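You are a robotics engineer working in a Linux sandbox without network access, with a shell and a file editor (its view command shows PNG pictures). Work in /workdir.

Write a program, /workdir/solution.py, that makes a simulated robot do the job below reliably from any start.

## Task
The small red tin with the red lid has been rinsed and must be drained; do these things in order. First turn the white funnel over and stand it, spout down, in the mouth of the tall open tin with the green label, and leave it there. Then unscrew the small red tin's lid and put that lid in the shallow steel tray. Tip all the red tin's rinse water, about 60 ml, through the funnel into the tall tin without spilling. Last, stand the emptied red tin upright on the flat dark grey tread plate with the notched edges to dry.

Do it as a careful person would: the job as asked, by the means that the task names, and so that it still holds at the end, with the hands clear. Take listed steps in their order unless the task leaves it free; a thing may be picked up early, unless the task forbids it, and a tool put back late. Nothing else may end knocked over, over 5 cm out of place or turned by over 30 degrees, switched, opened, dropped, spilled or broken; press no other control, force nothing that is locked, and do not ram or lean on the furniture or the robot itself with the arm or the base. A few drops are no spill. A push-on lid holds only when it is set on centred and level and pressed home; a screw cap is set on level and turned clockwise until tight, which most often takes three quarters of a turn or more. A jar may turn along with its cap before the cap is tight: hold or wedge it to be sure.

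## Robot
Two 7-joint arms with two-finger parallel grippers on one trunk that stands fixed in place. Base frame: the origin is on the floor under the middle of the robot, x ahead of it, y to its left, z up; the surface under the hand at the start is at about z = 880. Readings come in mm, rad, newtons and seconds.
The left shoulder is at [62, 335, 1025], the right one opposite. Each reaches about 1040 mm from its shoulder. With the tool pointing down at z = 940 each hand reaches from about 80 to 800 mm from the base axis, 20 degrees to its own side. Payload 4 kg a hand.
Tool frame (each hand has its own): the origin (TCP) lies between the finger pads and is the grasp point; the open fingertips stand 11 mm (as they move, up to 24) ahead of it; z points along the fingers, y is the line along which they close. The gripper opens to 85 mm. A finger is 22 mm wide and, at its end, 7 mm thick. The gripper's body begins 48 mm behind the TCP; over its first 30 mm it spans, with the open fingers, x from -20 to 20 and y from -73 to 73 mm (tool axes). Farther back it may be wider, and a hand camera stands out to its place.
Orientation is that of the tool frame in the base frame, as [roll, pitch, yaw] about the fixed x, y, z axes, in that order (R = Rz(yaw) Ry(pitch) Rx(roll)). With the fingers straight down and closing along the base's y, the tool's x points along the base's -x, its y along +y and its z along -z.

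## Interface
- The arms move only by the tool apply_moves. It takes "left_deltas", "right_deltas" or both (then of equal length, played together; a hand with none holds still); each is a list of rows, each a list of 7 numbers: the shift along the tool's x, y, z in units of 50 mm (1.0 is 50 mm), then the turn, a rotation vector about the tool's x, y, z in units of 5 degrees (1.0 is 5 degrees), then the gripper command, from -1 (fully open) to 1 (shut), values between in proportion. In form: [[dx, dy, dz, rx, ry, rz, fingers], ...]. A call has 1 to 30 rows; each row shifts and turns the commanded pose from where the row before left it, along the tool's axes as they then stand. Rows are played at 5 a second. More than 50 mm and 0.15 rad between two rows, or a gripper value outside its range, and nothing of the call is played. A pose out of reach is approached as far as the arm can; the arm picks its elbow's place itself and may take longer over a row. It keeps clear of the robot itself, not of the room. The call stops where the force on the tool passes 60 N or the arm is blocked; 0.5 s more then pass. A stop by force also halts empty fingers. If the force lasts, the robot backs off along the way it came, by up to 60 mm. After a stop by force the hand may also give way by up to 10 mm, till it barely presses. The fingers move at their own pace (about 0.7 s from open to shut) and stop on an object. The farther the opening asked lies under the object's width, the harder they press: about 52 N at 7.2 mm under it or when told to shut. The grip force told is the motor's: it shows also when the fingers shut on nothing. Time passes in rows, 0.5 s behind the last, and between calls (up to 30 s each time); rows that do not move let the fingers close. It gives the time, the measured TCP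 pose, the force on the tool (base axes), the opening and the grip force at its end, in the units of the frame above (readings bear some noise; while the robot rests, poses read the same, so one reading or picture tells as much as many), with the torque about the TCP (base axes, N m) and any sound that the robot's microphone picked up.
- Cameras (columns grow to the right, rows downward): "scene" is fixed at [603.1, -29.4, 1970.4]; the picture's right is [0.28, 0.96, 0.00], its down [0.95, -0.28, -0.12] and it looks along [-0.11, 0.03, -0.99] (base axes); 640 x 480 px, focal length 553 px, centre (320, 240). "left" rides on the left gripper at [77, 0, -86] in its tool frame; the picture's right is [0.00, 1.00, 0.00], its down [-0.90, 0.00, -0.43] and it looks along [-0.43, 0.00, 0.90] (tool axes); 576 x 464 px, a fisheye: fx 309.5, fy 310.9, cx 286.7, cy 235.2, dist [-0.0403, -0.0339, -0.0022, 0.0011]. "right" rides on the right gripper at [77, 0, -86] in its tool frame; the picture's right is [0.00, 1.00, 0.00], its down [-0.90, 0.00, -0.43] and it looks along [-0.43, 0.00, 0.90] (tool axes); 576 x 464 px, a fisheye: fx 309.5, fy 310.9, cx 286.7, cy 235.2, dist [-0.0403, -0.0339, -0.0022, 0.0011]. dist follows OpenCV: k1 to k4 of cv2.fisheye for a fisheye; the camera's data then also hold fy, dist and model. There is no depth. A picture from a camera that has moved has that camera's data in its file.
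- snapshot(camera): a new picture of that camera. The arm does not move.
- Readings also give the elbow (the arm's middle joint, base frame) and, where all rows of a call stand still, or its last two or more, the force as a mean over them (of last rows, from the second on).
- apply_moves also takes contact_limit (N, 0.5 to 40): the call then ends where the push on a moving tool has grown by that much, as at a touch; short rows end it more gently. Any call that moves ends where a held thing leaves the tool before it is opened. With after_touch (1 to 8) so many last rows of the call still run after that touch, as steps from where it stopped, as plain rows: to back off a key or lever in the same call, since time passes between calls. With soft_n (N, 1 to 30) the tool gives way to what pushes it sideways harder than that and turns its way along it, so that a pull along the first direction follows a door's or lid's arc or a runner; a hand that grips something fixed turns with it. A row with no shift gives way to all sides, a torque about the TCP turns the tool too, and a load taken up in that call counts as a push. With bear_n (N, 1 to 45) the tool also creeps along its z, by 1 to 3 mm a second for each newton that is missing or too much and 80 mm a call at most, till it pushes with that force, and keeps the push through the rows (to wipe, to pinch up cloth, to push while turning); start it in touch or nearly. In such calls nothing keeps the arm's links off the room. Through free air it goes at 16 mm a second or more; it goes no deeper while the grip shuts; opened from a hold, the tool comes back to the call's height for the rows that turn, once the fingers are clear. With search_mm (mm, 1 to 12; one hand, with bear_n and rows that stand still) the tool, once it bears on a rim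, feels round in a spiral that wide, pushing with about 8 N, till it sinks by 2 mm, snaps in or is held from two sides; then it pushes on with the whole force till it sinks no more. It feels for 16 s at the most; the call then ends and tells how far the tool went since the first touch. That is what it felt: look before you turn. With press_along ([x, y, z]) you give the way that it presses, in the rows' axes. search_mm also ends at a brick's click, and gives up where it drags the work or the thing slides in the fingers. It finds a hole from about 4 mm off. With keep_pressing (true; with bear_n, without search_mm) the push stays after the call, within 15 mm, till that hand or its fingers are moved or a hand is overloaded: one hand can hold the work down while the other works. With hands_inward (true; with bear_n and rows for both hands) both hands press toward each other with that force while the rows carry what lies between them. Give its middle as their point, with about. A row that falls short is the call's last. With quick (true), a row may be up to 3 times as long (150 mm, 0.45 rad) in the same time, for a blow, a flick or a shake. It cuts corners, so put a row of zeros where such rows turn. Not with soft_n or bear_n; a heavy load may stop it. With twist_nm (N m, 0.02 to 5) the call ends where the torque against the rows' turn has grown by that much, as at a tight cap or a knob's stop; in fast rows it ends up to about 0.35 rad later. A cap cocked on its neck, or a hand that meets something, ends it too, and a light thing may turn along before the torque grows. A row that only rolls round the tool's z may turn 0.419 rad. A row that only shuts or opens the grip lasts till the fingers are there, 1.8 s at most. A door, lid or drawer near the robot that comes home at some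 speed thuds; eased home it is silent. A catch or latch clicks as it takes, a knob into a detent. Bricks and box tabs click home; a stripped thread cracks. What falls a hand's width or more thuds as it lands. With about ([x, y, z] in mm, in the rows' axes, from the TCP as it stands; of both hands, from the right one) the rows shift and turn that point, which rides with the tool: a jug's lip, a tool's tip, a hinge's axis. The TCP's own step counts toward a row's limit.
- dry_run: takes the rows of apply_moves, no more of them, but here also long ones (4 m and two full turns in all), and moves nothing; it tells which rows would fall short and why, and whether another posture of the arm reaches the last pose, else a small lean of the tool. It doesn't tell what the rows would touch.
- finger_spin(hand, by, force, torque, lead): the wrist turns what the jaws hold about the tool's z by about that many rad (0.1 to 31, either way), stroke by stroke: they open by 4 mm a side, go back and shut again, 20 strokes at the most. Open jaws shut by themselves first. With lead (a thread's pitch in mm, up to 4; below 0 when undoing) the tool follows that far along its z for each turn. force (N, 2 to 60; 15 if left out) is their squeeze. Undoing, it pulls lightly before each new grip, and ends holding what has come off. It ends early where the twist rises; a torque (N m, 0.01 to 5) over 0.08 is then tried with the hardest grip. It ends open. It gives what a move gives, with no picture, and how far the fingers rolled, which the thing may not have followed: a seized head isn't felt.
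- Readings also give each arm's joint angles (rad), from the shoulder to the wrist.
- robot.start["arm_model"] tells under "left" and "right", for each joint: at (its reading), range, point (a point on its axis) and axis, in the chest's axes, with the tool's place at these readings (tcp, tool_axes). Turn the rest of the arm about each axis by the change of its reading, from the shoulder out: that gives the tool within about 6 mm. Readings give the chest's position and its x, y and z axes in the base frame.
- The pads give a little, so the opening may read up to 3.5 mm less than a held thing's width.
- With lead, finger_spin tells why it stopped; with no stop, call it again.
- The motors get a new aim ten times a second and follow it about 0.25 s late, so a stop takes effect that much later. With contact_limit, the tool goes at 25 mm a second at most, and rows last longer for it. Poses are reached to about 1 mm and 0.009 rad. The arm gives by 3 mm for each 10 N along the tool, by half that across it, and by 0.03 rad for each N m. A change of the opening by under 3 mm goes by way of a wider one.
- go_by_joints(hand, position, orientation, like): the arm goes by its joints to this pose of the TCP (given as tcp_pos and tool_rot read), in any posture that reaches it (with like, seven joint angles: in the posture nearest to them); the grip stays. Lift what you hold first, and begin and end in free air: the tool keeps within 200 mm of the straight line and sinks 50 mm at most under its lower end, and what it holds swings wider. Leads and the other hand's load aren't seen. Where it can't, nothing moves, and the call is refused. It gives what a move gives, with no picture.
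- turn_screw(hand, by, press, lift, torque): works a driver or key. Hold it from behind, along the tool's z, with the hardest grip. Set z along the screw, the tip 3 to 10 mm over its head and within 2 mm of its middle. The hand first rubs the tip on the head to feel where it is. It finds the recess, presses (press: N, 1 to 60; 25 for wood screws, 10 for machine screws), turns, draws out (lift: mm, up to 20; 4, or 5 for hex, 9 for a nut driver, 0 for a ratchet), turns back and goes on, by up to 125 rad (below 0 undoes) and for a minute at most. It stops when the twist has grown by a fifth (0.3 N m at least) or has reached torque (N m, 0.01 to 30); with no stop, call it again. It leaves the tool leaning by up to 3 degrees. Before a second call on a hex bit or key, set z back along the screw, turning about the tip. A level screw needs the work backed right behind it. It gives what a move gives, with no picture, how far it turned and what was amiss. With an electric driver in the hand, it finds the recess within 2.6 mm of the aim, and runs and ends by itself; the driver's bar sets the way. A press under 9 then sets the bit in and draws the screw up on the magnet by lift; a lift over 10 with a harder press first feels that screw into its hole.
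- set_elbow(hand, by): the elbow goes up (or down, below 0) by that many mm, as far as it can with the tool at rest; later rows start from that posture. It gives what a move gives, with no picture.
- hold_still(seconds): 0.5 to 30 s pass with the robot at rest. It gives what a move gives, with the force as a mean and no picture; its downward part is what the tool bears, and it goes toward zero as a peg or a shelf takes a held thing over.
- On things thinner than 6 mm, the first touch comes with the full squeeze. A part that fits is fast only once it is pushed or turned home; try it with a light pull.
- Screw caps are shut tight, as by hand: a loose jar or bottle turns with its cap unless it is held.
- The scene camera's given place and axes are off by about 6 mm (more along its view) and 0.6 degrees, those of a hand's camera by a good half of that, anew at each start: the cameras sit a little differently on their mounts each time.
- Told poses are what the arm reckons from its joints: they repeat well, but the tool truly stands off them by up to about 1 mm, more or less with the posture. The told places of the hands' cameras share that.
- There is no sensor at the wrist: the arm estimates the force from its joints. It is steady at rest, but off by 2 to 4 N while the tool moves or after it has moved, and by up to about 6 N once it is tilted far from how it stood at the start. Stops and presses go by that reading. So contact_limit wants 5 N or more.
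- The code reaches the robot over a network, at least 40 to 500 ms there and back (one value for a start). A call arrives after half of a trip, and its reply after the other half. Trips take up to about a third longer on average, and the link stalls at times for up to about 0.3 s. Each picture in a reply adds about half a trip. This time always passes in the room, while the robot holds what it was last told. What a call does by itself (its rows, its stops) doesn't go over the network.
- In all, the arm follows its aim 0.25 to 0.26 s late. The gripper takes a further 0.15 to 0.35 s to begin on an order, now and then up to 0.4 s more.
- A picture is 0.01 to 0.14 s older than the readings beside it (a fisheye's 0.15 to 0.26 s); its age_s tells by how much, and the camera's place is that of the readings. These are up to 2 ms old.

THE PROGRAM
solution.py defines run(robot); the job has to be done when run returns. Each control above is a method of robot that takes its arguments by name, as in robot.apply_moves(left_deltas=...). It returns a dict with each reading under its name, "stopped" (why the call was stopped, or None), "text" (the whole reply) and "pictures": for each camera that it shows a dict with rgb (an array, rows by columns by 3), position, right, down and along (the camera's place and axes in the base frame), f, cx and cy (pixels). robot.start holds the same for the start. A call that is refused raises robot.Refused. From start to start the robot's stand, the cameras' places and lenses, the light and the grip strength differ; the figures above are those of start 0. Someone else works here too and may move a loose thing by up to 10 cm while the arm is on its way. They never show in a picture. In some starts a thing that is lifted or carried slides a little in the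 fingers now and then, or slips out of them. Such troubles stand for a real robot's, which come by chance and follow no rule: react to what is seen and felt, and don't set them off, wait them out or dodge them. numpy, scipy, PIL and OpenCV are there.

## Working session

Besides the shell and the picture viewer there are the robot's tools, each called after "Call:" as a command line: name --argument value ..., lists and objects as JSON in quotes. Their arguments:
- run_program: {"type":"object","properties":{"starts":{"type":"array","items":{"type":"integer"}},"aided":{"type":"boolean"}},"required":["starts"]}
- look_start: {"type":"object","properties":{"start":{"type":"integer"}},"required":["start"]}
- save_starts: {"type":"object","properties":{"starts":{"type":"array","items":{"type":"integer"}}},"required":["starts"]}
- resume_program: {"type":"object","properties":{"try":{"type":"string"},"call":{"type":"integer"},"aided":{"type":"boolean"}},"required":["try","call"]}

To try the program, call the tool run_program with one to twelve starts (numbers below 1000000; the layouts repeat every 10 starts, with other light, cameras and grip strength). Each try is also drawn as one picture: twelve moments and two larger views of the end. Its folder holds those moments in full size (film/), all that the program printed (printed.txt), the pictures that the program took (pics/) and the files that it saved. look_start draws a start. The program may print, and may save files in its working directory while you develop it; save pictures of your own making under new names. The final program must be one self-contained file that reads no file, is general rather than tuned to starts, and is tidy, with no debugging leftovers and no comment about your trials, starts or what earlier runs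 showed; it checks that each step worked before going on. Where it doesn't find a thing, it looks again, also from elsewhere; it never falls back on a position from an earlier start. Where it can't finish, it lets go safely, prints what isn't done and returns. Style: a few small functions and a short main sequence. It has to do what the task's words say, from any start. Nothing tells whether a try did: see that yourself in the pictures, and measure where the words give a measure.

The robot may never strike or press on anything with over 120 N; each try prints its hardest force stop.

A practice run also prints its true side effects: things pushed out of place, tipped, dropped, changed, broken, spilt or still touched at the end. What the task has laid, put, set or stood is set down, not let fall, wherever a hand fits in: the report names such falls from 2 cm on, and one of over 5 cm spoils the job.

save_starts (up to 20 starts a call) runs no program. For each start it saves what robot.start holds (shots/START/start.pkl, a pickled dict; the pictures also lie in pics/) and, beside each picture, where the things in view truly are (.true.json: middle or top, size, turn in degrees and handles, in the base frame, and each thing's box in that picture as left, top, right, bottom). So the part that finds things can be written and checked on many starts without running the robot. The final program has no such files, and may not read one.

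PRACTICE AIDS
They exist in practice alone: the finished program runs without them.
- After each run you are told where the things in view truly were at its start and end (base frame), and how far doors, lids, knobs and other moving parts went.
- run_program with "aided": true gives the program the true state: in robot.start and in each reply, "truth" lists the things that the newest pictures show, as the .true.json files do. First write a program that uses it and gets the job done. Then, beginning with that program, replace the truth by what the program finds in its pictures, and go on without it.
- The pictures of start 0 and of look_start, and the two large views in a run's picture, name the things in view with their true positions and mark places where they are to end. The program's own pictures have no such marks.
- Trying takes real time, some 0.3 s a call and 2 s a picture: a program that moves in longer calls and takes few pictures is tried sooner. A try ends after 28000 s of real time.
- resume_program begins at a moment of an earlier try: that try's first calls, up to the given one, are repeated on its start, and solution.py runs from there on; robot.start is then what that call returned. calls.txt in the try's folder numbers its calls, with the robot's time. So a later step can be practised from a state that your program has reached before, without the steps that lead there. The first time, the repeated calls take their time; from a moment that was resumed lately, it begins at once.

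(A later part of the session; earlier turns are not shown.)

```bash
cd /workdir/dev; ls; cat mk.sh; wc -l src/*.py; cat src/a_geometry.py src/b_vision.py
```

```text
P.py
addstate.py
base.py
cam.py
dbg.py
e1.py
e2.py
e3.py
e4.py
e5.py
e6.py
e7.py
e8.py
ed.py
ev.py
inj.py
joints.py
k1.py
kin.py
lg.py
m.png
mk.sh
mkres.py
mont.py
mounts.pkl
par.py
res.py
show.py
src
src_v1
stats.py
t1.py
t2.py
t3.py
t4.py
t5.py
t6.py
t7.py
t8.py
t9.py
tr.py
v1.py
v2.py
v3.py
cd /workdir/dev; cat src/[a-e]_*.py > P.py; cp P.py ../solution.py; [ "$1" = final ] || cat dbg.py "$@" >> ../solution.py; python -c "import P"; wc -l P.py
   94 src/a_geometry.py
  163 src/b_vision.py
  136 src/c_rig.py
  147 src/d_skills.py
  312 src/e_steps.py
  852 total
"""Drains the small red tin through the funnel into the tall tin.

Poses are 4 x 4 matrices in the base frame; lengths are in mm, angles in degrees.
"""
from contextlib import suppress
from dataclasses import dataclass
from functools import partial
from itertools import pairwise

import cv2
import numpy as np
from scipy.optimize import least_squares
from scipy.spatial.transform import Rotation

BENCH = 880.0
X, Y, Z = np.eye(3)
inv = np.linalg.inv


class Failed(Exception):
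    """A step cannot be finished."""


# ---------------------------------------------------------------- geometry

def frame(place=(0, 0, 0), axes=np.eye(3)):
    pose = np.eye(4)
    pose[:3, :3], pose[:3, 3] = axes, place
    return pose


def shift(x=0.0, y=0.0, z=0.0):
    return frame((x, y, z))


def turn(axis, degrees):
    return frame(axes=Rotation.from_rotvec(axis * degrees, degrees=True).as_matrix())


def aim(place, heading, pitch=90):
    """The tool at a place, pointing along a heading and pitched down, camera side up."""
    return frame(place) @ turn(Z, heading) @ turn(Y, 90 + pitch) @ turn(Z, 180)


def apply(pose, points):
    return np.asarray(points) @ np.swapaxes(pose[..., :3, :3], -1, -2) + pose[..., None, :3, 3]


def at(pose, height=None):
    """The origin of a pose, or the point at a height above the bench in line with it."""
    return pose[:3, 3].copy() if height is None else np.append(pose[:2, 3], BENCH + height)


def length(vectors):
    return np.sqrt(np.einsum("...i,...i", vectors, vectors))


def gap(a, b):
    return length(at(a) - at(b))


def swing(a, b):
    """The angle between the orientations of two poses."""
    return np.degrees(Rotation.from_matrix(a[:3, :3].T @ b[:3, :3]).magnitude())


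def tilt(pose):
    return np.degrees(np.arccos(np.clip(pose[2, 2], -1, 1)))


def bearing(vector):
    return np.degrees(np.arctan2(vector[1], vector[0]))


def between(start, end, step, degrees):
    """Poses on the straight way from start to end, at most a step and so many degrees apart."""
    change = inv(start) @ end
    twist = Rotation.from_matrix(change[:3, :3]).as_rotvec(degrees=True)
    count = 1 + int(max(length(at(change)) / step, length(twist) / degrees))
    return [start @ frame(at(change) * k / count) @ turn(twist, k / count) for k in range(1, count + 1)]


def ring(radius, height, count=48):
    a = np.linspace(0, 2 * np.pi, count, endpoint=False)
    return np.column_stack([radius * np.cos(a), radius * np.sin(a), np.full(count, height)])


def polygon(corners, height, count=48):
    """Evenly spaced points round a polygon."""
    corners = np.array(corners + corners[:1], float)
    run = np.r_[0, np.cumsum(np.linalg.norm(np.diff(corners, axis=0), axis=1))]
    spots = np.linspace(0, run[-1], count, endpoint=False)
    return np.column_stack([*(np.interp(spots, run, c) for c in corners.T), np.full(count, height)])


# ---------------------------------------------------------------- seeing

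def ramp(value, low, high):
    return np.clip((value - low) / (high - low), 0, 1)


class Picture:
    """A picture, the camera that took it, and how red, white, grey or blue each pixel is."""

    def __init__(self, shot, mount=np.eye(4)):
        self.lens = {k: v for k, v in shot.items() if k != "rgb"}
        self.fisheye = "dist" in shot
        axes = Rotation.from_matrix(np.column_stack([shot["right"], shot["down"], shot["along"]]))
        self.camera = frame(shot["position"], axes.as_matrix()) @ mount
        self.rgb = cv2.GaussianBlur(np.asarray(shot["rgb"], np.float32), (0, 0), 0.7)
        r, g, b = cv2.split(self.rgb + 12)
        blueness = np.log(b / r)
        blue = ramp(blueness, 0.25, 0.5)
        grey = ramp(blueness, 0.55, 0.3) * ramp(np.abs(np.log(g / r) - blueness / 2), 0.3, 0.15)
        shade = g / np.average(g, weights=blue + 1e-6)
        self.tone = {"blue": blue, "red": ramp(r / np.maximum(g, b), 1.3, 1.7),
                     "grey": grey * ramp(g, 13, 15), "white": grey * ramp(shade, 0.7, 1.1),
                     "dark": grey * ramp(shade, 0.35, 0.5) * ramp(shade, 1.5, 1.2)}

    def pixels(self, points):
        lens = self.lens
        x, y, z = np.moveaxis((points - self.camera[:3, 3]) @ self.camera[:3, :3], -1, 0)
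        if self.fisheye:
            off_axis = np.hypot(x, y) + 1e-9
            t = np.arctan2(off_axis, z)
            scale = t * np.polyval([*lens["dist"][::-1], 1], np.minimum(t, 1.3) ** 2) / off_axis
        else:
            scale = 1 / np.maximum(z, 1)
        return np.stack([lens["cx"] + lens["f"] * x * scale,
                         lens["cy"] + lens.get("fy", lens["f"]) * y * scale], -1)

    def read(self, pixels, tone=None):
        image = self.rgb if tone is None else self.tone[tone]
        spots = pixels.reshape(len(pixels), -1, 2).astype(np.float32)
        return cv2.remap(image, spots, None, cv2.INTER_LINEAR).reshape(pixels.shape[:-1] + image.shape[2:])


@dataclass(frozen=True, eq=False)
class Shape:
    """A thing's look (closed edges and the tone inside the first) and the height it rests at."""
    name: str
    tone: str
    edges: list
    rest: float = BENCH
    round: bool = True

    def share(self, picture, poses, scales):
        """How much of the tone shows on copies of the first edge at these scales."""
        points = np.vstack([self.edges[0][k::6] * (scale, scale, 1) for k, scale in enumerate(scales)])
        return picture.read(picture.pixels(apply(poses, points)), self.tone).mean(-1)

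    def score(self, picture, poses, reach):
        """0 to 1 for each pose: the tone is right, and the colour jumps across the edges, not along."""
        loops = np.stack([picture.pixels(apply(poses, edge)) for edge in self.edges], 1)
        along = np.roll(loops, 1, 2) - np.roll(loops, -1, 2)
        across = along[..., ::-1] * (reach, -reach) / (length(along)[..., None] + 1e-6)
        a, b = picture.read(loops + across), picture.read(loops - across)
        clutter = (length(a - np.roll(a, 1, 2)) + length(b - np.roll(b, 1, 2))) / 2
        jump = length(a - b)
        sharpness = (jump / (jump + clutter + 0.04 * length(a + b) + 4)).mean((1, 2))
        return sharpness * ramp(self.share(picture, poses, (0.3, 0.6, 0.85)), 0.1, 0.7)


TRAY_OUTLINE = [(-50, -70), (-45, -75), (45, -75), (50, -70), (50, 70), (45, 75), (-45, 75), (-50, 70)]
PLATE_OUTLINE = [(-65, 62), (52, 77), (58, 31), (52, 28), (53, 11), (61, 10), (66, -53), (45, -56),
                 (46, -68), (-38, -76), (-42, -16), (-33, -9), (-58, -4)]

FUNNEL = Shape("funnel", "white", [ring(58.3, 3.5)])
SEATED_FUNNEL = Shape("funnel in the tall tin", "white", [ring(58.3, -3.5)], BENCH + 202)
TALL_TIN = Shape("tall tin", "grey", [ring(31.5, 158)])
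LID = Shape("red lid", "red", [ring(26.4, 9.5)], BENCH + 61)
LOOSE_LID = Shape("red lid", "red", LID.edges, BENCH + 2)
OPEN_TIN = Shape("red tin", "grey", [ring(21, 67.5), ring(23.6, 67.5)])
TRAY = Shape("steel tray", "white", [polygon(TRAY_OUTLINE, 22)], round=False)
PLATE = Shape("tread plate", "dark", [polygon(PLATE_OUTLINE, 5, 72)], round=False)


def motions(steps):
    """Poses from rows of three shifts and a rotation vector."""
    poses = np.tile(np.eye(4), (len(steps), 1, 1))
    poses[:, :3, :3] = Rotation.from_rotvec(steps[:, 3:], degrees=True).as_matrix()
    poses[:, :3, 3] = steps[:, :3]
    return poses


def fit(picture, shape, guess, spread, pivot=None):
    """The best (score, pose) near a guess; spread is along and about the pivot's axes."""
    pivot = guess if pivot is None else pivot
    random = np.random.default_rng(0)
    steps = random.normal(size=(2000, 6))
    for reach in np.geomspace(6, 1.2, 10).tolist() + [1.2] * 4:
        poses = pivot @ motions(steps * spread) @ inv(pivot) @ guess
        scores = shape.score(picture, poses, reach) - 0.002 * (steps ** 2).sum(1)
        best = steps[np.argsort(-scores)[:30]]
        a, b, c = best[random.integers(30, size=(3, 500))]
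        jitter = random.normal(size=(500, 6)) * np.geomspace(0.005, 0.6, 500)[:, None]
        steps = np.vstack([best, a + 0.6 * (b - c) + jitter])
    return scores.max(), poses[scores.argmax()]


def search(picture, shape, middle, span):
    """The best (score, pose) of a thing that rests within reach and within span of a place."""
    offsets = np.arange(-span, span + 1, 8.0)
    places = np.stack(np.meshgrid(middle[0] + offsets, middle[1] + offsets, shape.rest), -1).reshape(-1, 3)
    places = places[(places[:, 0] > 280) & (length(places[:, :2]) < 930)]
    poses = motions(np.pad(places, ((0, 0), (0, 3))))
    promise = shape.share(picture, poses, (0.3, 0.6, 0.85)) - 0.7 * shape.share(picture, poses, (1.3, 1.45))
    likely = np.argsort(-promise)[:1500]
    promise[likely] += 2 * shape.score(picture, poses[likely], 4)
    found = []
    for _ in range(4):
        k = promise.argmax()
        score, pose = fit(picture, shape, poses[k], (8, 8, 4, 0, 0, 0 if shape.round else 120))
        pose[2, 3] = shape.rest
        found.append((score - 0.15 * shape.share(picture, pose[None], (1.3, 1.45))[0], pose))
        promise[length(places - places[k]) < 50] = -1
    return max(found, key=lambda result: result[0])


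def bench_matches(a, b, middle):
    """Pairs of bench points where two pictures put the same patch of speckles."""
    offsets = np.arange(-250.0, 250.0)
    grid = np.stack(np.meshgrid(middle[0] + offsets, middle[1] + offsets, BENCH), -1)[:, :, 0]
    (first, blue), (second, also_blue) = (
        (p.read(p.pixels(grid))[..., 0], p.read(p.pixels(grid), "blue")) for p in (a, b))
    first, second = (cv2.GaussianBlur(v, (0, 0), 0.8) - cv2.GaussianBlur(v, (0, 0), 3) for v in (first, second))
    bare = cv2.erode(np.minimum(blue, also_blue), np.ones((56, 56))) > 0.2
    pairs = []
    for row, col in np.argwhere(bare[40:-40:20, 40:-40:20]) * 20 + 40:
        likeness = cv2.matchTemplate(second[row - 40:row + 41, col - 40:col + 41],
                                     first[row - 22:row + 23, col - 22:col + 23], cv2.TM_CCOEFF_NORMED)
        _, peak, _, (dx, dy) = cv2.minMaxLoc(likeness)
        if peak > 0.45:
            pairs.append((grid[row, col], grid[row + dy - 18, col + dx - 18]))
    return np.array(pairs).reshape(-1, 2, 3)


def calibrate(pictures, middle):
    """The correction to a hand camera's mount under which its pictures of the bench agree."""
    count = len(pictures)
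    links = [(i, j, bench_matches(pictures[i], pictures[j], middle)) for i in range(count) for j in range(i)]
    doubt = np.array([(3, 3, 7, 0.4, 0.4, 0.4)] + [(0.6, 0.6, 0.6, 0.15, 0.15, 0.1)] * count)

    def misfit(errors):
        mount, *play = motions(errors.reshape(-1, 6) * doubt)

        def landing(k, points):
            camera = pictures[k].camera @ mount @ play[k]
            rays = apply(inv(pictures[k].camera), points) @ camera[:3, :3].T
            return camera[:2, 3] + rays[:, :2] * (BENCH - camera[2, 3]) / rays[:, 2:]

        apart = np.concatenate([landing(i, m[:, 0]) - landing(j, m[:, 1]) for i, j, m in links])
        return np.append(np.arctan(apart * (1 + mount[2, 3] / 400)), errors)

    errors = least_squares(misfit, np.zeros(doubt.size), max_nfev=60).x
    return motions(errors.reshape(-1, 6) * doubt)[0]
```

```bash
cd /workdir/dev; cat src/c_rig.py src/d_skills.py
```

```text
# ---------------------------------------------------------------- moving

SIDE = {"left": 1, "right": -1}
HIGH = 330.0
POSTURE = {("left", "down"): [0.03, 0.4, -0.2, 1.58, 0.09, 1.17, 1.31],
           ("left", "level"): [1.03, 0.4, 0.19, 2.0, -0.05, -0.5, -0.13],
           ("right", "down"): [0.35, 0.43, -0.15, 1.59, 0.07, 1.13, -0.6],
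           ("right", "level"): [0.07, 0.36, -0.05, 1.85, -1.67, 1.42, 2.22]}
HAND_BOXES = [((-11, 11), (-50, 50), (-20, 20)), ((-20, 20), (-70, 70), (-85, -25)),
              ((-56, -30), (-20, 20), (-122, -82)), ((63, 100), (-16, 16), (-118, -84)),
              ((0, 83), (-46, 46), (-162, -140)), ((-42, 42), (-42, 42), (-310, -110))]
HAND = np.vstack([np.stack(np.meshgrid(*(np.linspace(*side, 6) for side in box)), -1).reshape(-1, 3)
                  for box in HAND_BOXES])


def within_reach(hand, pose):
    """The pose, drawn towards the shoulder if the arm is too short for it."""
    arm = at(pose @ shift(z=-310)) - (62, 335 * SIDE[hand], 1025)
    return frame(arm * min(0, 715 / length(arm) - 1)) @ pose


@dataclass
class Load:
    """What a hand bears: its pose in the tool frame, the opening on it and where it may be put back."""
    shape: Shape
    grip: np.ndarray
    width: float
    home: np.ndarray


class Rig:
    """The robot with its latest readings, what the hands bear and where things were last seen."""

    def __init__(self, robot):
        self.robot = robot
        self.readings = dict(robot.start)
        self.command = {"left": -1.0, "right": -1.0}
        self.mount = dict.fromkeys(("left", "right", "scene"), np.eye(4))
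        self.load = {}
        self.seen = {}

    def call(self, name, **arguments):
        try:
            reply = getattr(self.robot, name)(**arguments)
        except self.robot.Refused as refusal:
            raise Failed(f"{name} was refused: {refusal}") from refusal
        self.readings.update(reply)
        return reply

    def pose(self, hand):
        axes = Rotation.from_euler("xyz", self.readings[hand + "_tool_rot"])
        return frame(self.readings[hand + "_tcp_pos"], axes.as_matrix())

    def opening(self, hand):
        return self.readings[hand + "_opening"]

    def holds(self, hand):
        return hand in self.load and self.opening(hand) > self.load[hand].width / 2

    def look(self, camera):
        return Picture(self.call("snapshot", camera=camera)["pictures"][camera], self.mount[camera])

    def rows(self, hand, path):
        changes = [inv(a) @ b for a, b in pairwise([self.pose(hand), *path])]
        return [[*at(change) / 50, *Rotation.from_matrix(change[:3, :3]).as_rotvec(degrees=True) / 5,
                 self.command[hand]] for change in changes]

    def touches(self, hand, *poses, speed=200, spin=38, escort=None, **limit):
        """Moves straight through the poses (mm/s, degrees/s); tells whether something stopped the hand.

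        An escort is a function that gives the right hand's pose for each pose of the left.
        """
        if escort:
            self.move("right", escort(self.pose(hand)), speed=75)
        path = [pose for a, b in pairwise([self.pose(hand), *poses]) for pose in between(a, b, speed / 5, spin / 5)]
        rows = {hand + "_deltas": self.rows(hand, path)}
        if escort:
            rows["right_deltas"] = self.rows("right", map(escort, path))
        return any(self.call("apply_moves", **{name: rows[name][k:k + 30] for name in rows}, **limit)["stopped"]
                   for k in range(0, len(path), 30))

    def move(self, hand, *poses, **manner):
        if self.touches(hand, *poses, **manner):
            raise Failed(f"the {hand} hand was stopped: {self.readings['stopped']}")
        if hand in self.load and not self.holds(hand):
            raise Failed(f"the {self.load[hand].shape.name} has slipped out of the {hand} hand")
        if gap(self.pose(hand), poses[-1]) > 10 or swing(self.pose(hand), poses[-1]) > 5:
            raise Failed(f"the {hand} hand fell short of its aim")

    def rise(self, hand, height=HIGH, **manner):
        here = self.pose(hand)
        if here[2, 3] < BENCH + height - 3:
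            self.move(hand, within_reach(hand, frame(at(here, height), here[:3, :3])), **manner)

    def hop(self, hand, pose, **manner):
        """Goes to a pose; unless it is close by, the way is up, across and down."""
        if length(at(pose, 0) - at(self.pose(hand), 0)) > 30 or swing(pose, self.pose(hand)) > 30:
            self.rise(hand, **manner)
            self.move(hand, within_reach(hand, frame(at(pose, HIGH), pose[:3, :3])), **manner)
        self.move(hand, pose, **manner)

    def travel(self, hand, pose, posture):
        """Takes an empty hand high over the bench to a pose, in a posture that suits what follows."""
        def go(target):
            angles = Rotation.from_matrix(target[:3, :3]).as_euler("xyz")
            if self.call("go_by_joints", hand=hand, position=at(target).tolist(), orientation=angles.tolist(),
                         like=POSTURE[hand, posture])["stopped"]:
                raise Failed(f"the {hand} arm was stopped on its way")

        self.rise(hand)
        try:
            go(within_reach(hand, pose))
        except Failed:
            go(aim((500, 330 * SIDE[hand], BENCH + 420), -45 * SIDE[hand], 60))
            go(within_reach(hand, pose))

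    def fingers(self, hand, width):
        self.command[hand] = 1 - 2 * width / 85
        self.call("apply_moves", **{hand + "_deltas": [[0, 0, 0, 0, 0, 0, self.command[hand]]]})

    def grasp(self, hand, width):
        """Shuts the fingers on something that should be about this wide."""
        self.fingers(hand, 0)
        if abs(self.opening(hand) - width) > 5:
            raise Failed(f"the {hand} hand shut to {self.opening(hand)} mm, not to about {width}")

    def bear(self, hand, shape, pose, home=None):
        self.load[hand] = Load(shape, inv(self.pose(hand)) @ pose, self.opening(hand),
                               pose if home is None else home)

    def release(self, hand, width):
        if load := self.load.pop(hand, None):
            self.seen[load.shape] = frame(at(self.pose(hand) @ load.grip, load.shape.rest - BENCH))
        self.fingers(hand, width)


# ---------------------------------------------------------------- finding and handling things

MIDDLE = np.array([600.0, 0, BENCH])
LOOKOUTS = [(540, 330, HIGH, 0), (520, 220, HIGH, 90), (480, 340, 260, 130)]
SURE, LIKELY, PLAUSIBLE = 0.6, 0.48, 0.36
NEAR, EVERYWHERE = 130, 560


def tour(rig, hand):
    """Yields pictures of one half of the bench from several places."""
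    poses = [aim((x, y * SIDE[hand], BENCH + z), -heading * SIDE[hand]) for x, y, z, heading in LOOKOUTS]
    rig.travel(hand, poses[0], "down")
    for pose in poses:
        rig.move(hand, pose)
        yield rig.look(hand)


def survey(rig):
    """Calibrates both hand cameras, and finds the tall tin, which the hands must keep clear of."""
    for hand, side in SIDE.items():
        rig.mount[hand] = calibrate([rig.look(hand), *tour(rig, hand)], MIDDLE + (-50, 250 * side, 0))
    find(rig, TALL_TIN)


def spot(rig, camera, shape):
    """A thing's pose in a new picture, sought round where it was last seen; None if it is not there."""
    score, pose = search(rig.look(camera), shape, at(rig.seen[shape]), NEAR)
    if score < (PLAUSIBLE if gap(pose, rig.seen[shape]) < 7 else LIKELY):
        return None
    rig.seen[shape] = pose
    return pose


def views(rig):
    """Yields pictures from every camera and then, if the hands are free, from other places."""
    yield from map(rig.look, ("scene", "left", "right"))
    if not rig.load:
        for hand in SIDE:
            yield from tour(rig, hand)
            yield rig.look("scene")


def find(rig, shape, middle=MIDDLE, span=EVERYWHERE):
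    """Seeks a thing till it shows clearly from above, or at the same place from two viewpoints."""
    sightings = []
    for picture in views(rig):
        score, pose = search(picture, shape, middle, span)
        if score > LIKELY:
            agreed = any(gap(pose, seen) < 35 and gap(picture.camera, eye) > 80 for seen, eye in sightings)
            if agreed or score > SURE and not picture.fisheye:
                rig.seen[shape] = pose
                return
            sightings.append((pose, picture.camera))
    raise Failed(f"the {shape.name} is nowhere to be seen")


def room(rig, pose):
    """How far a hand at this pose stays from the tall tin and a funnel in it."""
    seated = SEATED_FUNNEL in rig.seen
    tin, radius, top = (rig.seen[SEATED_FUNNEL], 75, 205) if seated else (rig.seen[TALL_TIN], 40, 160)
    points = apply(pose, HAND) - at(tin, top)
    return np.maximum(length(points[:, :2]) - radius, points[:, 2]).min()


def fan(middle, span, step=10):
    """Headings round a preferred one, the nearest first."""
    return sorted(middle + np.arange(-span, span + 1, step), key=lambda heading: abs(heading - middle))


def roomiest(rig, poses):
    """The first of these hand poses that has room enough, or else the one with the most."""
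    best = max(poses, key=lambda pose: min(room(rig, pose), 20))
    if room(rig, best) < 0:
        raise Failed("there is no room for the hand beside the tall tin")
    return best


def close_in(rig, hand, eye, shape, route, **manner):
    """Follows the poses that route gives for a thing, with a look at it after each.

    Where the thing has moved meanwhile, the hand goes back to the first pose and starts again.
    """
    stage = 0
    for _ in range(14):
        thing = rig.seen[shape]
        poses = route(thing)
        if stage:
            rig.move(hand, poses[stage], contact_limit=10, **manner)
        else:
            rig.hop(hand, poses[0], **manner)
        seen = spot(rig, eye, shape)
        if seen is None or gap(seen, thing) > 7:
            if stage:
                rig.move(hand, *poses[stage - 1::-1], **manner)
            if seen is None:
                find(rig, shape, at(thing), NEAR)
            stage = 0
        elif stage + 1 < len(poses):
            stage += 1
        else:
            return route(seen)[-1]
    raise Failed(f"the {shape.name} does not stay in one place")


def in_hand(rig, hand, eye, spread):
    """Measures anew how a hand's load sits in the fingers."""
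    load, tool = rig.load[hand], rig.pose(hand)
    score, pose = fit(rig.look(eye), load.shape, tool @ load.grip, spread, tool)
    if score < PLAUSIBLE:
        raise Failed(f"the {load.shape.name} has slipped in the {hand} hand")
    load.grip = inv(tool) @ pose
    return load.grip


def standing(rig, hand, place):
    """The hand's pose that brings its load to a place, leant forward if the hand would touch down first."""
    for lean in range(0, 40, 2):
        pose = place @ shift(x=28) @ turn(Y, lean) @ shift(x=-28) @ inv(rig.load[hand].grip)
        if apply(pose, HAND)[:, 2].min() > place[2, 3] + 1:
            break
    return pose


def set_down(rig, hand, pose, width):
    """Lowers a load till it touches, at about this pose of the hand, and opens the fingers."""
    rig.move(hand, shift(z=15) @ pose, speed=60, spin=20)
    if not rig.touches(hand, shift(z=-15) @ pose, speed=10, contact_limit=6):
        raise Failed(f"the {rig.load[hand].shape.name} has found nothing to rest on")
    rig.release(hand, width)


def let_go(rig):
    """Puts back whatever the hands still bear, opens them and lifts them clear."""
    for hand in ("right", "left"):
        with suppress(Failed):
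            if rig.holds(hand):
                pose = standing(rig, hand, rig.load[hand].home)
                if length(at(pose, 0) - at(rig.pose(hand), 0)) > 50:
                    rig.hop(hand, shift(z=60) @ pose, speed=100, spin=20)
                rig.touches(hand, shift(z=15) @ pose, speed=60, spin=20, contact_limit=10)
                rig.touches(hand, shift(z=-30) @ pose, speed=10, contact_limit=6)
        with suppress(Failed):
            rig.release(hand, min(rig.opening(hand) + 32, 85))
            rig.touches(hand, rig.pose(hand) @ shift(z=-70), contact_limit=10)
            rig.rise(hand)
```

```bash
cd /workdir/dev; cat src/e_steps.py; cat dbg.py; cat res.py | head -50; cat ed.py; cat mkres.py
```

```text
# ---------------------------------------------------------------- the funnel

SPOUT_GRIP = shift(z=103) @ turn(X, 180)
RIM_GRIP = shift(y=-55) @ turn(X, -24) @ shift(z=-2)
OFFERED = aim((540, 27, BENCH + 350), -90, 0) @ turn(X, 180)
LYING = shift(z=55) @ turn(Y, 113) @ turn(Z, 180)


def tab_bearing(picture, funnel):
    points = apply(frame(at(funnel)), ring(69, 3, 72))
    white = picture.read(picture.pixels(points[None]), "white")[0]
    return 5 * np.argmax(sum(np.roll(white, k) for k in (-1, 0, 1)))


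def pick_funnel(rig):
    """Lifts the funnel by its spout with the left hand, its tab away from where the right will grip."""
    rig.travel("left", aim(at(rig.seen[FUNNEL], HIGH), -90), "down")
    rig.fingers("left", 50)
    spot(rig, "left", FUNNEL)
    tab = tab_bearing(rig.look("left"), rig.seen[FUNNEL])
    headings = [h for h in fan(-90, 80) if np.cos(np.radians(tab - h + 90)) < 0.6]

    def route(funnel):
        grip = roomiest(rig, [frame(at(funnel)) @ turn(Z, h) @ SPOUT_GRIP for h in headings])
        return [shift(z=height) @ grip for height in (150, 60, 0)]

    grip = close_in(rig, "left", "left", FUNNEL, route)
    rig.move("left", grip, speed=50)
    rig.grasp("left", 18)
    rig.bear("left", FUNNEL, grip @ inv(SPOUT_GRIP))
    rig.move("left", shift(z=40) @ grip, speed=50)
    in_hand(rig, "left", "left", (5, 1, 8, 1, 10, 1))
    rig.rise("left")


def pass_funnel(rig):
    """Turns the funnel on its side and takes it over by the rim with the right hand."""
    rig.travel("right", shift(-40, -80) @ OFFERED @ RIM_GRIP @ shift(z=-100), "level")
    rig.fingers("right", 45)
    rig.move("left", OFFERED @ inv(rig.load["left"].grip))
    for back, speed in ((60, 200), (0, 75)):
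        funnel = rig.pose("left") @ in_hand(rig, "left", "left", (4, 1, 5, 1, 8, 1))
        rig.move("right", funnel @ RIM_GRIP @ shift(z=-back), speed=speed)
    rig.grasp("right", 8.5)
    rig.bear("right", FUNNEL, funnel, frame(at(rig.load["left"].home)) @ turn(Z, 90) @ LYING)
    rig.release("left", 50)
    rig.move("left", rig.pose("left") @ shift(z=-100))


def seat_funnel(rig):
    """Lowers the funnel, spout down, into the tall tin with the right hand while the left watches."""
    def route(tin):
        grip = rig.load["right"].grip
        return [frame(at(tin, height)) @ turn(Z, 110) @ turn(X, 180) @ inv(grip) for height in (325, 300)]

    rig.move("left", aim(at(rig.seen[TALL_TIN], 400) + (0, 250, 0), -90, 20))
    rig.move("right", route(rig.seen[TALL_TIN])[0])
    in_hand(rig, "right", "left", (5, 2, 5, 2, 8, 1))
    pose = close_in(rig, "right", "right", TALL_TIN, route)
    rig.move("right", shift(z=-70) @ pose, contact_limit=8)
    in_hand(rig, "right", "left", (4, 2, 4, 2, 6, 1))
    rig.touches("right", shift(z=-96) @ route(rig.seen[TALL_TIN])[-1], speed=20, contact_limit=8)
    rig.release("right", 22)
    rig.move("right", rig.pose("right") @ shift(z=-80), speed=75)


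def check_seat(rig, eye):
    """Makes sure that the funnel stands straight in the tall tin."""
    guess = frame(at(rig.seen.get(SEATED_FUNNEL, rig.seen[TALL_TIN]), 202))
    score, pose = fit(rig.look(eye), SEATED_FUNNEL, guess, (6, 6, 3, 8, 8, 0), guess @ shift(z=-45))
    if score < LIKELY or tilt(pose) > 12 or abs(pose[2, 3] - guess[2, 3]) > 12:
        raise Failed("the funnel does not stand straight in the tall tin")
    rig.seen[SEATED_FUNNEL] = frame(at(pose, 202))


def stand_funnel(rig):
    find(rig, FUNNEL)
    pick_funnel(rig)
    pass_funnel(rig)
    seat_funnel(rig)
    check_seat(rig, "left")


# ---------------------------------------------------------------- the red tin

TIN_GRIP = aim((-6, 0, 30), 0, 22)
LID_GRIP = aim((0, 0, 22), 0)


def heading_of(pose):
    """The bearing of a hand's camera side."""
    return bearing(pose[:3, 1]) + 90


def hold_tin(rig, shape):
    """Takes the red tin, shut or open, round its middle with the left hand, and leaves it standing."""
    def route(tin):
        grip = roomiest(rig, [frame(at(tin, 0)) @ turn(Z, h) @ TIN_GRIP for h in fan(-40, 50)])
        return [grip @ inv(TIN_GRIP) @ shift(-10, 0, height) @ TIN_GRIP for height in (90, 0)]

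    rig.travel("right", aim((480, -380, BENCH + HIGH), 0), "down")
    rig.travel("left", shift(z=HIGH - 120) @ route(rig.seen[shape])[0], "level")
    rig.fingers("left", 85)
    tin = close_in(rig, "left", "left", shape, route) @ inv(TIN_GRIP) @ shift(x=10)
    rig.move("left", tin @ TIN_GRIP, speed=50)
    rig.grasp("left", 54)
    rig.bear("left", OPEN_TIN, tin)


def reach_lid(rig, shape, heading):
    """Brings the open right hand down round the lid; gives the hand's pose there."""
    def route(lid):
        return [frame(at(lid)) @ shift(z=height) @ turn(Z, heading) @ LID_GRIP for height in (130, 0)]

    rig.fingers("right", 66)
    return close_in(rig, "right", "right", shape, route)


def unscrew(rig):
    """Turns the lid anticlockwise stroke by stroke, till a light pull takes it off."""
    start = reach_lid(rig, LID, heading_of(rig.pose("left")) - 45)
    for stroke in range(10):
        rig.move("right", start)
        rig.grasp("right", 52.5)
        start = shift(z=1 if stroke < 4 else 0) @ start
        end = start @ turn(Z, -80)
        rig.move("right", end, spin=28)
        if stroke >= 3:
            if not rig.touches("right", shift(z=10) @ end, speed=10, contact_limit=8):
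                return
            rig.move("right", end)
        rig.fingers("right", 66)
    raise Failed("the lid does not come off")


def lay_lid(rig):
    """Lays the lid that the right hand holds in the middle of the tray."""
    def route(tray):
        heading = (bearing(tray[:3, 0]) + 90) % 180 - 90
        return [frame(at(tray, height)) @ turn(Z, heading) @ LID_GRIP for height in (170, 70)]

    rig.seen[LOOSE_LID] = frame(at(rig.seen[TRAY], 2))
    rig.bear("right", LOOSE_LID, rig.pose("right") @ inv(LID_GRIP), rig.seen[LOOSE_LID])
    set_down(rig, "right", shift(z=-66) @ close_in(rig, "right", "right", TRAY, route, speed=100), 64)
    rig.rise("right", 220)


def lid_in_tray(rig):
    x, y, _ = at(inv(rig.seen[TRAY]) @ rig.seen[LOOSE_LID])
    return abs(x) < 30 and abs(y) < 55


def open_tin(rig):
    """Takes the lid off and lays it in the tray; a lid that is off already is fetched from where it lies."""
    find(rig, TRAY)
    if LOOSE_LID in rig.seen:
        find(rig, LOOSE_LID)
        if lid_in_tray(rig):
            return
        rig.travel("right", aim(at(rig.seen[LOOSE_LID], HIGH), 0), "down")
        rig.move("right", reach_lid(rig, LOOSE_LID, 0))
        rig.grasp("right", 52.5)
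    else:
        find(rig, LID)
        hold_tin(rig, LID)
        unscrew(rig)
    lay_lid(rig)
    if spot(rig, "right", LOOSE_LID) is None or not lid_in_tray(rig):
        raise Failed("the lid is not in the tray")


def tin_grip(rig):
    return in_hand(rig, "left", "left", (12, 2, 12, 3, 15, 3))


def firm_tin_grip(rig):
    """How the open tin sits in the left hand; it must still be square and held low."""
    grip = tin_grip(rig)
    along, _, height = at(inv(grip))
    if swing(inv(grip), TIN_GRIP) > 18 or height > 39 or not -17 < along < 16:
        raise Failed("the red tin has slid too far in the fingers")
    return grip


def fetch_tin(rig):
    """Takes the open tin again if it had to be put down."""
    if "left" not in rig.load:
        find(rig, OPEN_TIN, at(rig.seen[OPEN_TIN]), NEAR)
        hold_tin(rig, OPEN_TIN)


def beneath(rig, left):
    """The right hand's pose that keeps its fingers just under the tin, in case that slips.

    Near the bench the fingers slope; they draw back once the tin lies on the left hand's lower finger.
    """
    tin = left @ rig.load["left"].grip
    slope = np.interp(tin[2, 3] - BENCH, (50, 100), (36, 0))
    back = np.interp(tilt(tin), (65, 90), (0, 90))
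    return tin @ turn(Z, 145) @ aim((-27, 0, -4), 0, slope) @ shift(x=-11, z=19 - back)


def carry_tin(rig, manner):
    """Lifts the full tin gently, with looks at how it sits, and brings it over the funnel."""
    def upright(place, heading):
        return frame(place) @ turn(Z, heading) @ inv(firm_tin_grip(rig))

    left = rig.pose("left")
    tin, heading = left @ rig.load["left"].grip, heading_of(left)
    lifted = upright(at(tin, 50), heading)
    rig.fingers("right", 20)
    rig.hop("right", frame(turn(Z, heading + 145)[:3, 0] * -60) @ beneath(rig, lifted))
    rig.move("left", lifted, speed=25)
    for height in (70, 100, 280):
        rig.move("left", upright(at(tin, height), heading), **manner)
    rig.move("left", upright(at(rig.seen[SEATED_FUNNEL], 280) + (-28, -16, 0), -60), **manner)


def tipped(funnel, slant, grip):
    """The left hand's pose with the tin tipped sideways, its lip just short of the funnel's middle."""
    height = np.interp(slant, (45, 70), (72, 58))
    lip = frame(at(funnel)) @ turn(Z, -60) @ shift(0, -8, height)
    return lip @ turn(X, -slant) @ shift(0, -24, -68) @ inv(grip)


def tip(rig, slants, **manner):
    grip = tin_grip(rig)
    rig.move("left", *(tipped(rig.seen[SEATED_FUNNEL], slant, grip) for slant in slants), **manner)


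def drain_tin(rig):
    """Pours the red tin out over the funnel, slowly and till it points well downward."""
    def route(funnel):
        ready = tipped(funnel, 42, firm_tin_grip(rig))
        return [shift(z=30) @ ready, ready]

    gently = {"speed": 60, "spin": 18, "escort": partial(beneath, rig)}
    fetch_tin(rig)
    carry_tin(rig, gently)
    close_in(rig, "left", "left", SEATED_FUNNEL, route, **gently)
    tip(rig, range(43, 92, 2), **gently)
    tip(rig, range(94, 128, 3))
    rig.call("hold_still", seconds=3)
    if tilt(rig.pose("left") @ tin_grip(rig)) < 112:
        raise Failed("the red tin was not tipped far enough")
    tip(rig, range(120, 74, -5))


def laid_over(rig, pose, slant):
    """The left hand's pose with its tin leant on to the lower finger, a little above where it would stand."""
    grip = rig.load["left"].grip
    tin = pose @ grip
    pose = tin @ turn(X, -slant) @ inv(grip)
    lowest = np.vstack([apply(pose, HAND), apply(pose @ grip, ring(27, 0))])[:, 2].min()
    return shift(z=tin[2, 3] + 15 - lowest) @ pose


def park_tin(rig):
    """Brings the red tin down to the tread plate on its side, rights it there and draws the hand away."""
    def on(plate):
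        tin_grip(rig)
        place = frame(apply(plate, [(5, 2, 5)])[0])
        return roomiest(rig, [standing(rig, "left", place @ turn(Z, h)) for h in fan(-45, 40)])

    def route(plate):
        low = laid_over(rig, on(plate), 75)
        return [shift(z=200) @ low, shift(z=30) @ low]

    find(rig, PLATE)
    fetch_tin(rig)
    rig.hop("right", aim(at(rig.seen[PLATE], 300) + (-170, -230, 0), 60, 45))
    close_in(rig, "left", "right", PLATE, route, speed=100)
    pose = on(rig.seen[PLATE])
    rig.move("left", *(laid_over(rig, pose, slant) for slant in range(75, -1, -15)), speed=100)
    set_down(rig, "left", on(rig.seen[PLATE]), 85)
    rig.move("left", rig.pose("left") @ shift(z=-20), speed=50)
    rig.rise("left", 160, speed=100)
    tin = spot(rig, "left", OPEN_TIN)
    if tin is None or gap(tin, rig.seen[PLATE]) > 25:
        raise Failed("the red tin does not stand on the plate")
    rig.rise("left")


# ---------------------------------------------------------------- the job

STEPS = [(survey, "look over the bench"),
         (stand_funnel, "stand the funnel in the tall tin"),
         (open_tin, "unscrew the red tin's lid and put it in the tray"),
         (drain_tin, "tip the rinse water through the funnel"),
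         (park_tin, "stand the red tin on the tread plate")]


def attempt(rig, step, tries=4):
    """Does a step; after a trouble it puts everything down and begins the step again."""
    for _ in range(tries):
        try:
            step(rig)
            return True
        except Failed as trouble:
            print("Trouble:", trouble)
            let_go(rig)
    return False


def run(robot):
    rig = Rig(robot)
    for k, (step, _) in enumerate(STEPS):
        if not attempt(rig, step):
            print("Not done:", "; ".join(words for _, words in STEPS[k:]))
            return
    print("Done.")


# ======== development logging
import pickle, warnings, sys, traceback
warnings.simplefilter('ignore')
_KEEP={'funnel':'funnel','steam oil tin':'tall','tapping paste tin':'red','tread plate':'plate','steel parts tray':'tray'}
LOG=[]; _tr={}; _n=[0]
def _where():
    return '/'.join(f.name for f in traceback.extract_stack() if f.filename==_where.__code__.co_filename and not f.name.startswith(('_','<')) and f.name not in ('run','attempt','call'))
def _truth(r):
    for t in r.get('truth',[]) or []:
        k=_KEEP.get(t['name']) or ('lid' if t['name']=='lid' and t['size'][0]<60 else None)
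        if k: _tr[k]={x:t[x] for x in ('centre','yaw','tilt')}
_call0=Rig.call
def _call(s,name,**kw):
    try: r=_call0(s,name,**kw)
    except Failed as e:
        LOG.append(dict(kind='refused',n=_n[0],where=_where(),text=str(e))); raise
    _n[0]+=1; _truth(r)
    LOG.append(dict(kind='call',n=_n[0],name=name,where=_where(),t=s.readings['t'],stopped=r.get('stopped'),text=r['text'] if name=='dry_run' or r.get('stopped') else '',truth=dict(_tr),now={k:v for k,v in s.readings.items() if k.startswith(('left_','right_'))}))
    return r
Rig.call=_call
_look0=Rig.look
def _look(s,c):
    p=_look0(s,c); p.n=_n[0]; p.cam=c; return p
Rig.look=_look
_search0,_fit0=search,fit; _depth=[0]
def _rec(kind,picture,shape,r):
    LOG.append(dict(kind=kind,n=picture.n,cam=picture.cam,where=_where(),shape=[k for k,v in globals().items() if v is shape][0],score=r[0],pose=r[1].copy(),camera=picture.camera,truth=dict(_tr)))
def _search(picture,shape,*a):
    _depth[0]=1; r=_search0(picture,shape,*a); _depth[0]=0; _rec('search',picture,shape,r); return r
def _fit(picture,shape,*a):
    r=_fit0(picture,shape,*a)
    if not _depth[0]: _rec('fit',picture,shape,r)
    return r
search,fit=_search,_fit
_attempt0=attempt
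def _name(s): return [k for k,v in globals().items() if v is s and k.isupper()][0]
def attempt(rig,step,*a):
    LOG.append(dict(kind='state',n=_n[0],step=step.__name__,mount=dict(rig.mount),command=dict(rig.command),seen={_name(k):v for k,v in rig.seen.items()},load={h:(_name(l.shape),l.grip,l.width,l.home) for h,l in rig.load.items()}))
    return _attempt0(rig,step,*a)
_run0=run
def run(robot):
    _truth(robot.start)
    try: _run0(robot)
    finally: pickle.dump(LOG,open('log.pkl','wb'))

import base64
_st=pickle.loads(base64.b64decode('gASVSwgAAAAAAAB9lCiMBGtpbmSUjAVzdGF0ZZSMAW6US22MBHN0ZXCUjAlkcmFpbl90aW6UjAVtb3VudJR9lCiMBXNjZW5llIwWbnVtcHkuX2NvcmUubXVsdGlhcnJheZSMDF9yZWNvbnN0cnVjdJSTlIwFbnVtcHmUjAduZGFycmF5lJOUSwCFlEMBYpSHlFKUKEsBSwRLBIaUaAyMBWR0eXBllJOUjAJmOJSJiIeUUpQoSwOMATyUTk5OSv////9K/////0sAdJRiiUOAAAAAAAAA8D8AAAAAAAAAAAAAAAAAAAAAAAAAAAAAAAAAAAAAAAAAAAAAAAAAAPA/AAAAAAAAAAAAAAAAAAAAAAAAAAAAAAAAAAAAAAAAAAAAAAAAAADwPwAAAAAAAAAAAAAAAAAAAAAAAAAAAAAAAAAAAAAAAAAAAAAAAAAA8D+UdJRijARsZWZ0lGgLaA5LAIWUaBCHlFKUKEsBSwRLBIaUaBiJQ4CL7Ou82P/vP3Rwsa34inA/eykreybUcr+9C2F/DjD2v3TdousWdnC/VWr2X9v/7z+TSMyHt79xP3x/MMLdCvA/0YRIz2rmcj8hGOCiQqxxv4bbMSfW/+8/8FQ64+WrCUAAAAAAAAAAAAAAAAAAAAAAAAAAAAAAAAAAAAAAAADwP5R0lGKMBXJpZ2h0lGgLaA5LAIWUaBCHlFKUKEsBSwRLBIaUaBiJQ4CM2L64+//vP73L9Ao55jo/CQaNxbszYD9aQU5NCI8QQHcav1xOOTu/efBsPvn/7z+vLTEJg4NkPyz3sd4OuQRAzYTOi5AxYL8hhFtgOYVkv5tgtlL1/+8/v5sKcoY6HUAAAAAAAAAAAAAAAAAAAAAAAAAAAAAAAAAAAAAAAADwP5R0lGJ1jAdjb21tYW5klH2UKGgdRz/wAAAAAAAAaCRHv+AwMDAwMDB1jARzZWVulH2UKIwIVEFMTF9USU6UaAtoDksAhZRoEIeUUpQoSwFLBEsEhpRoFYwCZjiUiYiHlFKUKEsDaBlOTk5K/////0r/////SwB0lGKJQ4AAAAAAAADwPwAAAAAAAAAAAAAAAAAAAADA/DaKfjp/QAAAAAAAAAAAAAAAAAAA8D8AAAAAAAAAADPatRZhCElAAAAAAAAAAAAAAAAAAAAAAAAAAAAAAPA/AAAAAACAi0AAAAAAAAAAAAAAAAAAAAAAAAAAAAAAAAAAAAAAAADwP5R0lGKMBkZVTk5FTJRoC2gOSwCFlGgQh5RSlChLAUsESwSGlGg2iUOAAAAAAAAA8D8AAAAAAAAAAAAAAAAAAAAAOKhvOCQlfEAAAAAAAAAAAAAAAAAAAPA/AAAAAAAAAABmvtUoX5JvQAAAAAAAAAAAAAAAAAAAAAAAAAAAAADwPwAAAAAAgItAAAAAAAAAAAAAAAAAAAAAAAAAAAAAAAAAAAAAAAAA8D+UdJRijARUUkFZlGgLaA5LAIWUaBCHlFKUKEsBSwRLBIaUaDaJQ4DZfihEnP/vPxWPvmwe+YO/AAAAAAAAAADJY3YKbOt4QBWPvmwe+YM/2X4oRJz/7z8AAAAAAAAAAOBeIQaf93PAAAAAAAAAAAAAAAAAAAAAAP///////+8/AAAAAACAi0AAAAAAAAAAAAAAAAAAAAAAAAAAAAAAAAAAAAAAAADwP5R0lGKMA0xJRJRoC2gOSwCFlGgQh5RSlChLAUsESwSGlGg2iUOAAAAAAAAA8D8AAAAAAAAAAAAAAAAAAAAAn2dTKIo8ekAAAAAAAAAAAAAAAAAAAPA/AAAAAAAAAAAk/hyqXSdgwAAAAAAAAAAAAAAAAAAAAAAAAAAAAADwPwAAAAAA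aI1AAAAAAAAAAAAAAAAAAAAAAAAAAAAAAAAAAAAAAAAA8D+UdJRijAlMT09TRV9MSUSUaAtoDksAhZRoEIeUUpQoSwFLBEsEhpRoNolDgAAAAAAAAPA/AAAAAAAAAAAAAAAAAAAAAGtjHDB0AnlAAAAAAAAAAAAAAAAAAADwPwAAAAAAAAAAgqfJUMHxc8AAAAAAAAAAAAAAAAAAAAAAAAAAAAAA8D8AAAAAAJCLQAAAAAAAAAAAAAAAAAAAAAAAAAAAAAAAAAAAAAAAAPA/lHSUYowNU0VBVEVEX0ZVTk5FTJRoC2gOSwCFlGgQh5RSlChLAUsESwSGlGgYiUOAAAAAAAAA8D8AAAAAAAAAAAAAAAAAAAAA3NN1cKBff0AAAAAAAAAAAAAAAAAAAPA/AAAAAAAAAAAuoxJD+uBIQAAAAAAAAAAAAAAAAAAAAAAAAAAAAADwPwAAAAAA6JBAAAAAAAAAAAAAAAAAAAAAAAAAAAAAAAAAAAAAAAAA8D+UdJRidYwEbG9hZJR9lGgdKIwIT1BFTl9USU6UaAtoDksAhZRoEIeUUpQoSwFLBEsEhpRoGIlDgG08/EWAmtc/yehp8+Z7kD8/sqOsYL3tP+D1/xFKTjvASOWEq4z2jD+nvP+Qnv7vvySINEhb+Yc/gJxro74I9b98Toxko73tP7xVpktaE4I//c+Hbjad17/0ogIhyd0tQAAAAAAAAAAAAAAAAAAAAAAAAAAAAAAAAAAAAAAAAPA/lHSUYkdASszMzMzMzWgLaA5LAIWUaBCHlFKUKEsBSwRLBIaUaBiJQ4A6UM+ib4PoPx0WPFK3keQ/AAAAAAAAAAA0tC7U1UB6QB0WPFK3keS/OlDPom+D6D8AAAAAAAAAAISco/lw5l/AAAAAAAAAAAAAAAAAAAAAAAAAAAAAAPA/AAAAAACAi0AAAAAAAAAAAAAAAAAAAAAAAAAAAAAAAAAAAAAAAADwP5R0lGJ0lHN1Lg=='))
_names=[s.__name__ for s,_ in STEPS]
STEPS=STEPS[_names.index('drain_tin'):_names.index('park_tin')+1]
_init0=Rig.__init__
def _init(s,robot):
    _init0(s,robot); G=globals(); s.mount=_st['mount']; s.command=_st['command']; s.seen={G[k]:v for k,v in _st['seen'].items()}
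    s.load={h:Load(G[l[0]],*l[1:]) for h,l in _st['load'].items()}
    if 'left_tcp_pos' not in s.readings: s.call('hold_still',seconds=0.5)
Rig.__init__=_init
def sub(p,a,b):
    s=open(p).read(); assert s.count(a)==1,(p,a,s.count(a)); open(p,'w').write(s.replace(a,b))
def cut(p,a,b,new):
    s=open(p).read(); i=s.index(a); j=s.index(b,i) if b else len(s); open(p,'w').write(s[:i]+new+s[j:])
a,b,c,d,e='src/a_geometry.py','src/b_vision.py','src/c_rig.py','src/d_skills.py','src/e_steps.py'
# usage: mkres.py RUN STEP [LASTSTEP] -> res.py (appended to the dev build for resume_program)
import pickle,sys,base64
L=pickle.load(open('/workdir/runs/'+sys.argv[1]+'/log.pkl','rb'))
st=[e for e in L if e['kind']=='state' and e['step']==sys.argv[2]][0]
last=sys.argv[3] if len(sys.argv)>3 else 'park_tin'
open('res.py','w').write('''
import base64
_st=pickle.loads(base64.b64decode(%r))
_names=[s.__name__ for s,_ in STEPS]
STEPS=STEPS[_names.index(%r):_names.index(%r)+1]
_init0=Rig.__init__
def _init(s,robot):
    _init0(s,robot); G=globals(); s.mount=_st['mount']; s.command=_st['command']; s.seen={G[k]:v for k,v in _st['seen'].items()}
    s.load={h:Load(G[l[0]],*l[1:]) for h,l in _st['load'].items()}
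    if 'left_tcp_pos' not in s.readings: s.call('hold_still',seconds=0.5)
Rig.__init__=_init
'''%(base64.b64encode(pickle.dumps(st)).decode(),sys.argv[2],last))
print('resume at call',st['n'])
```

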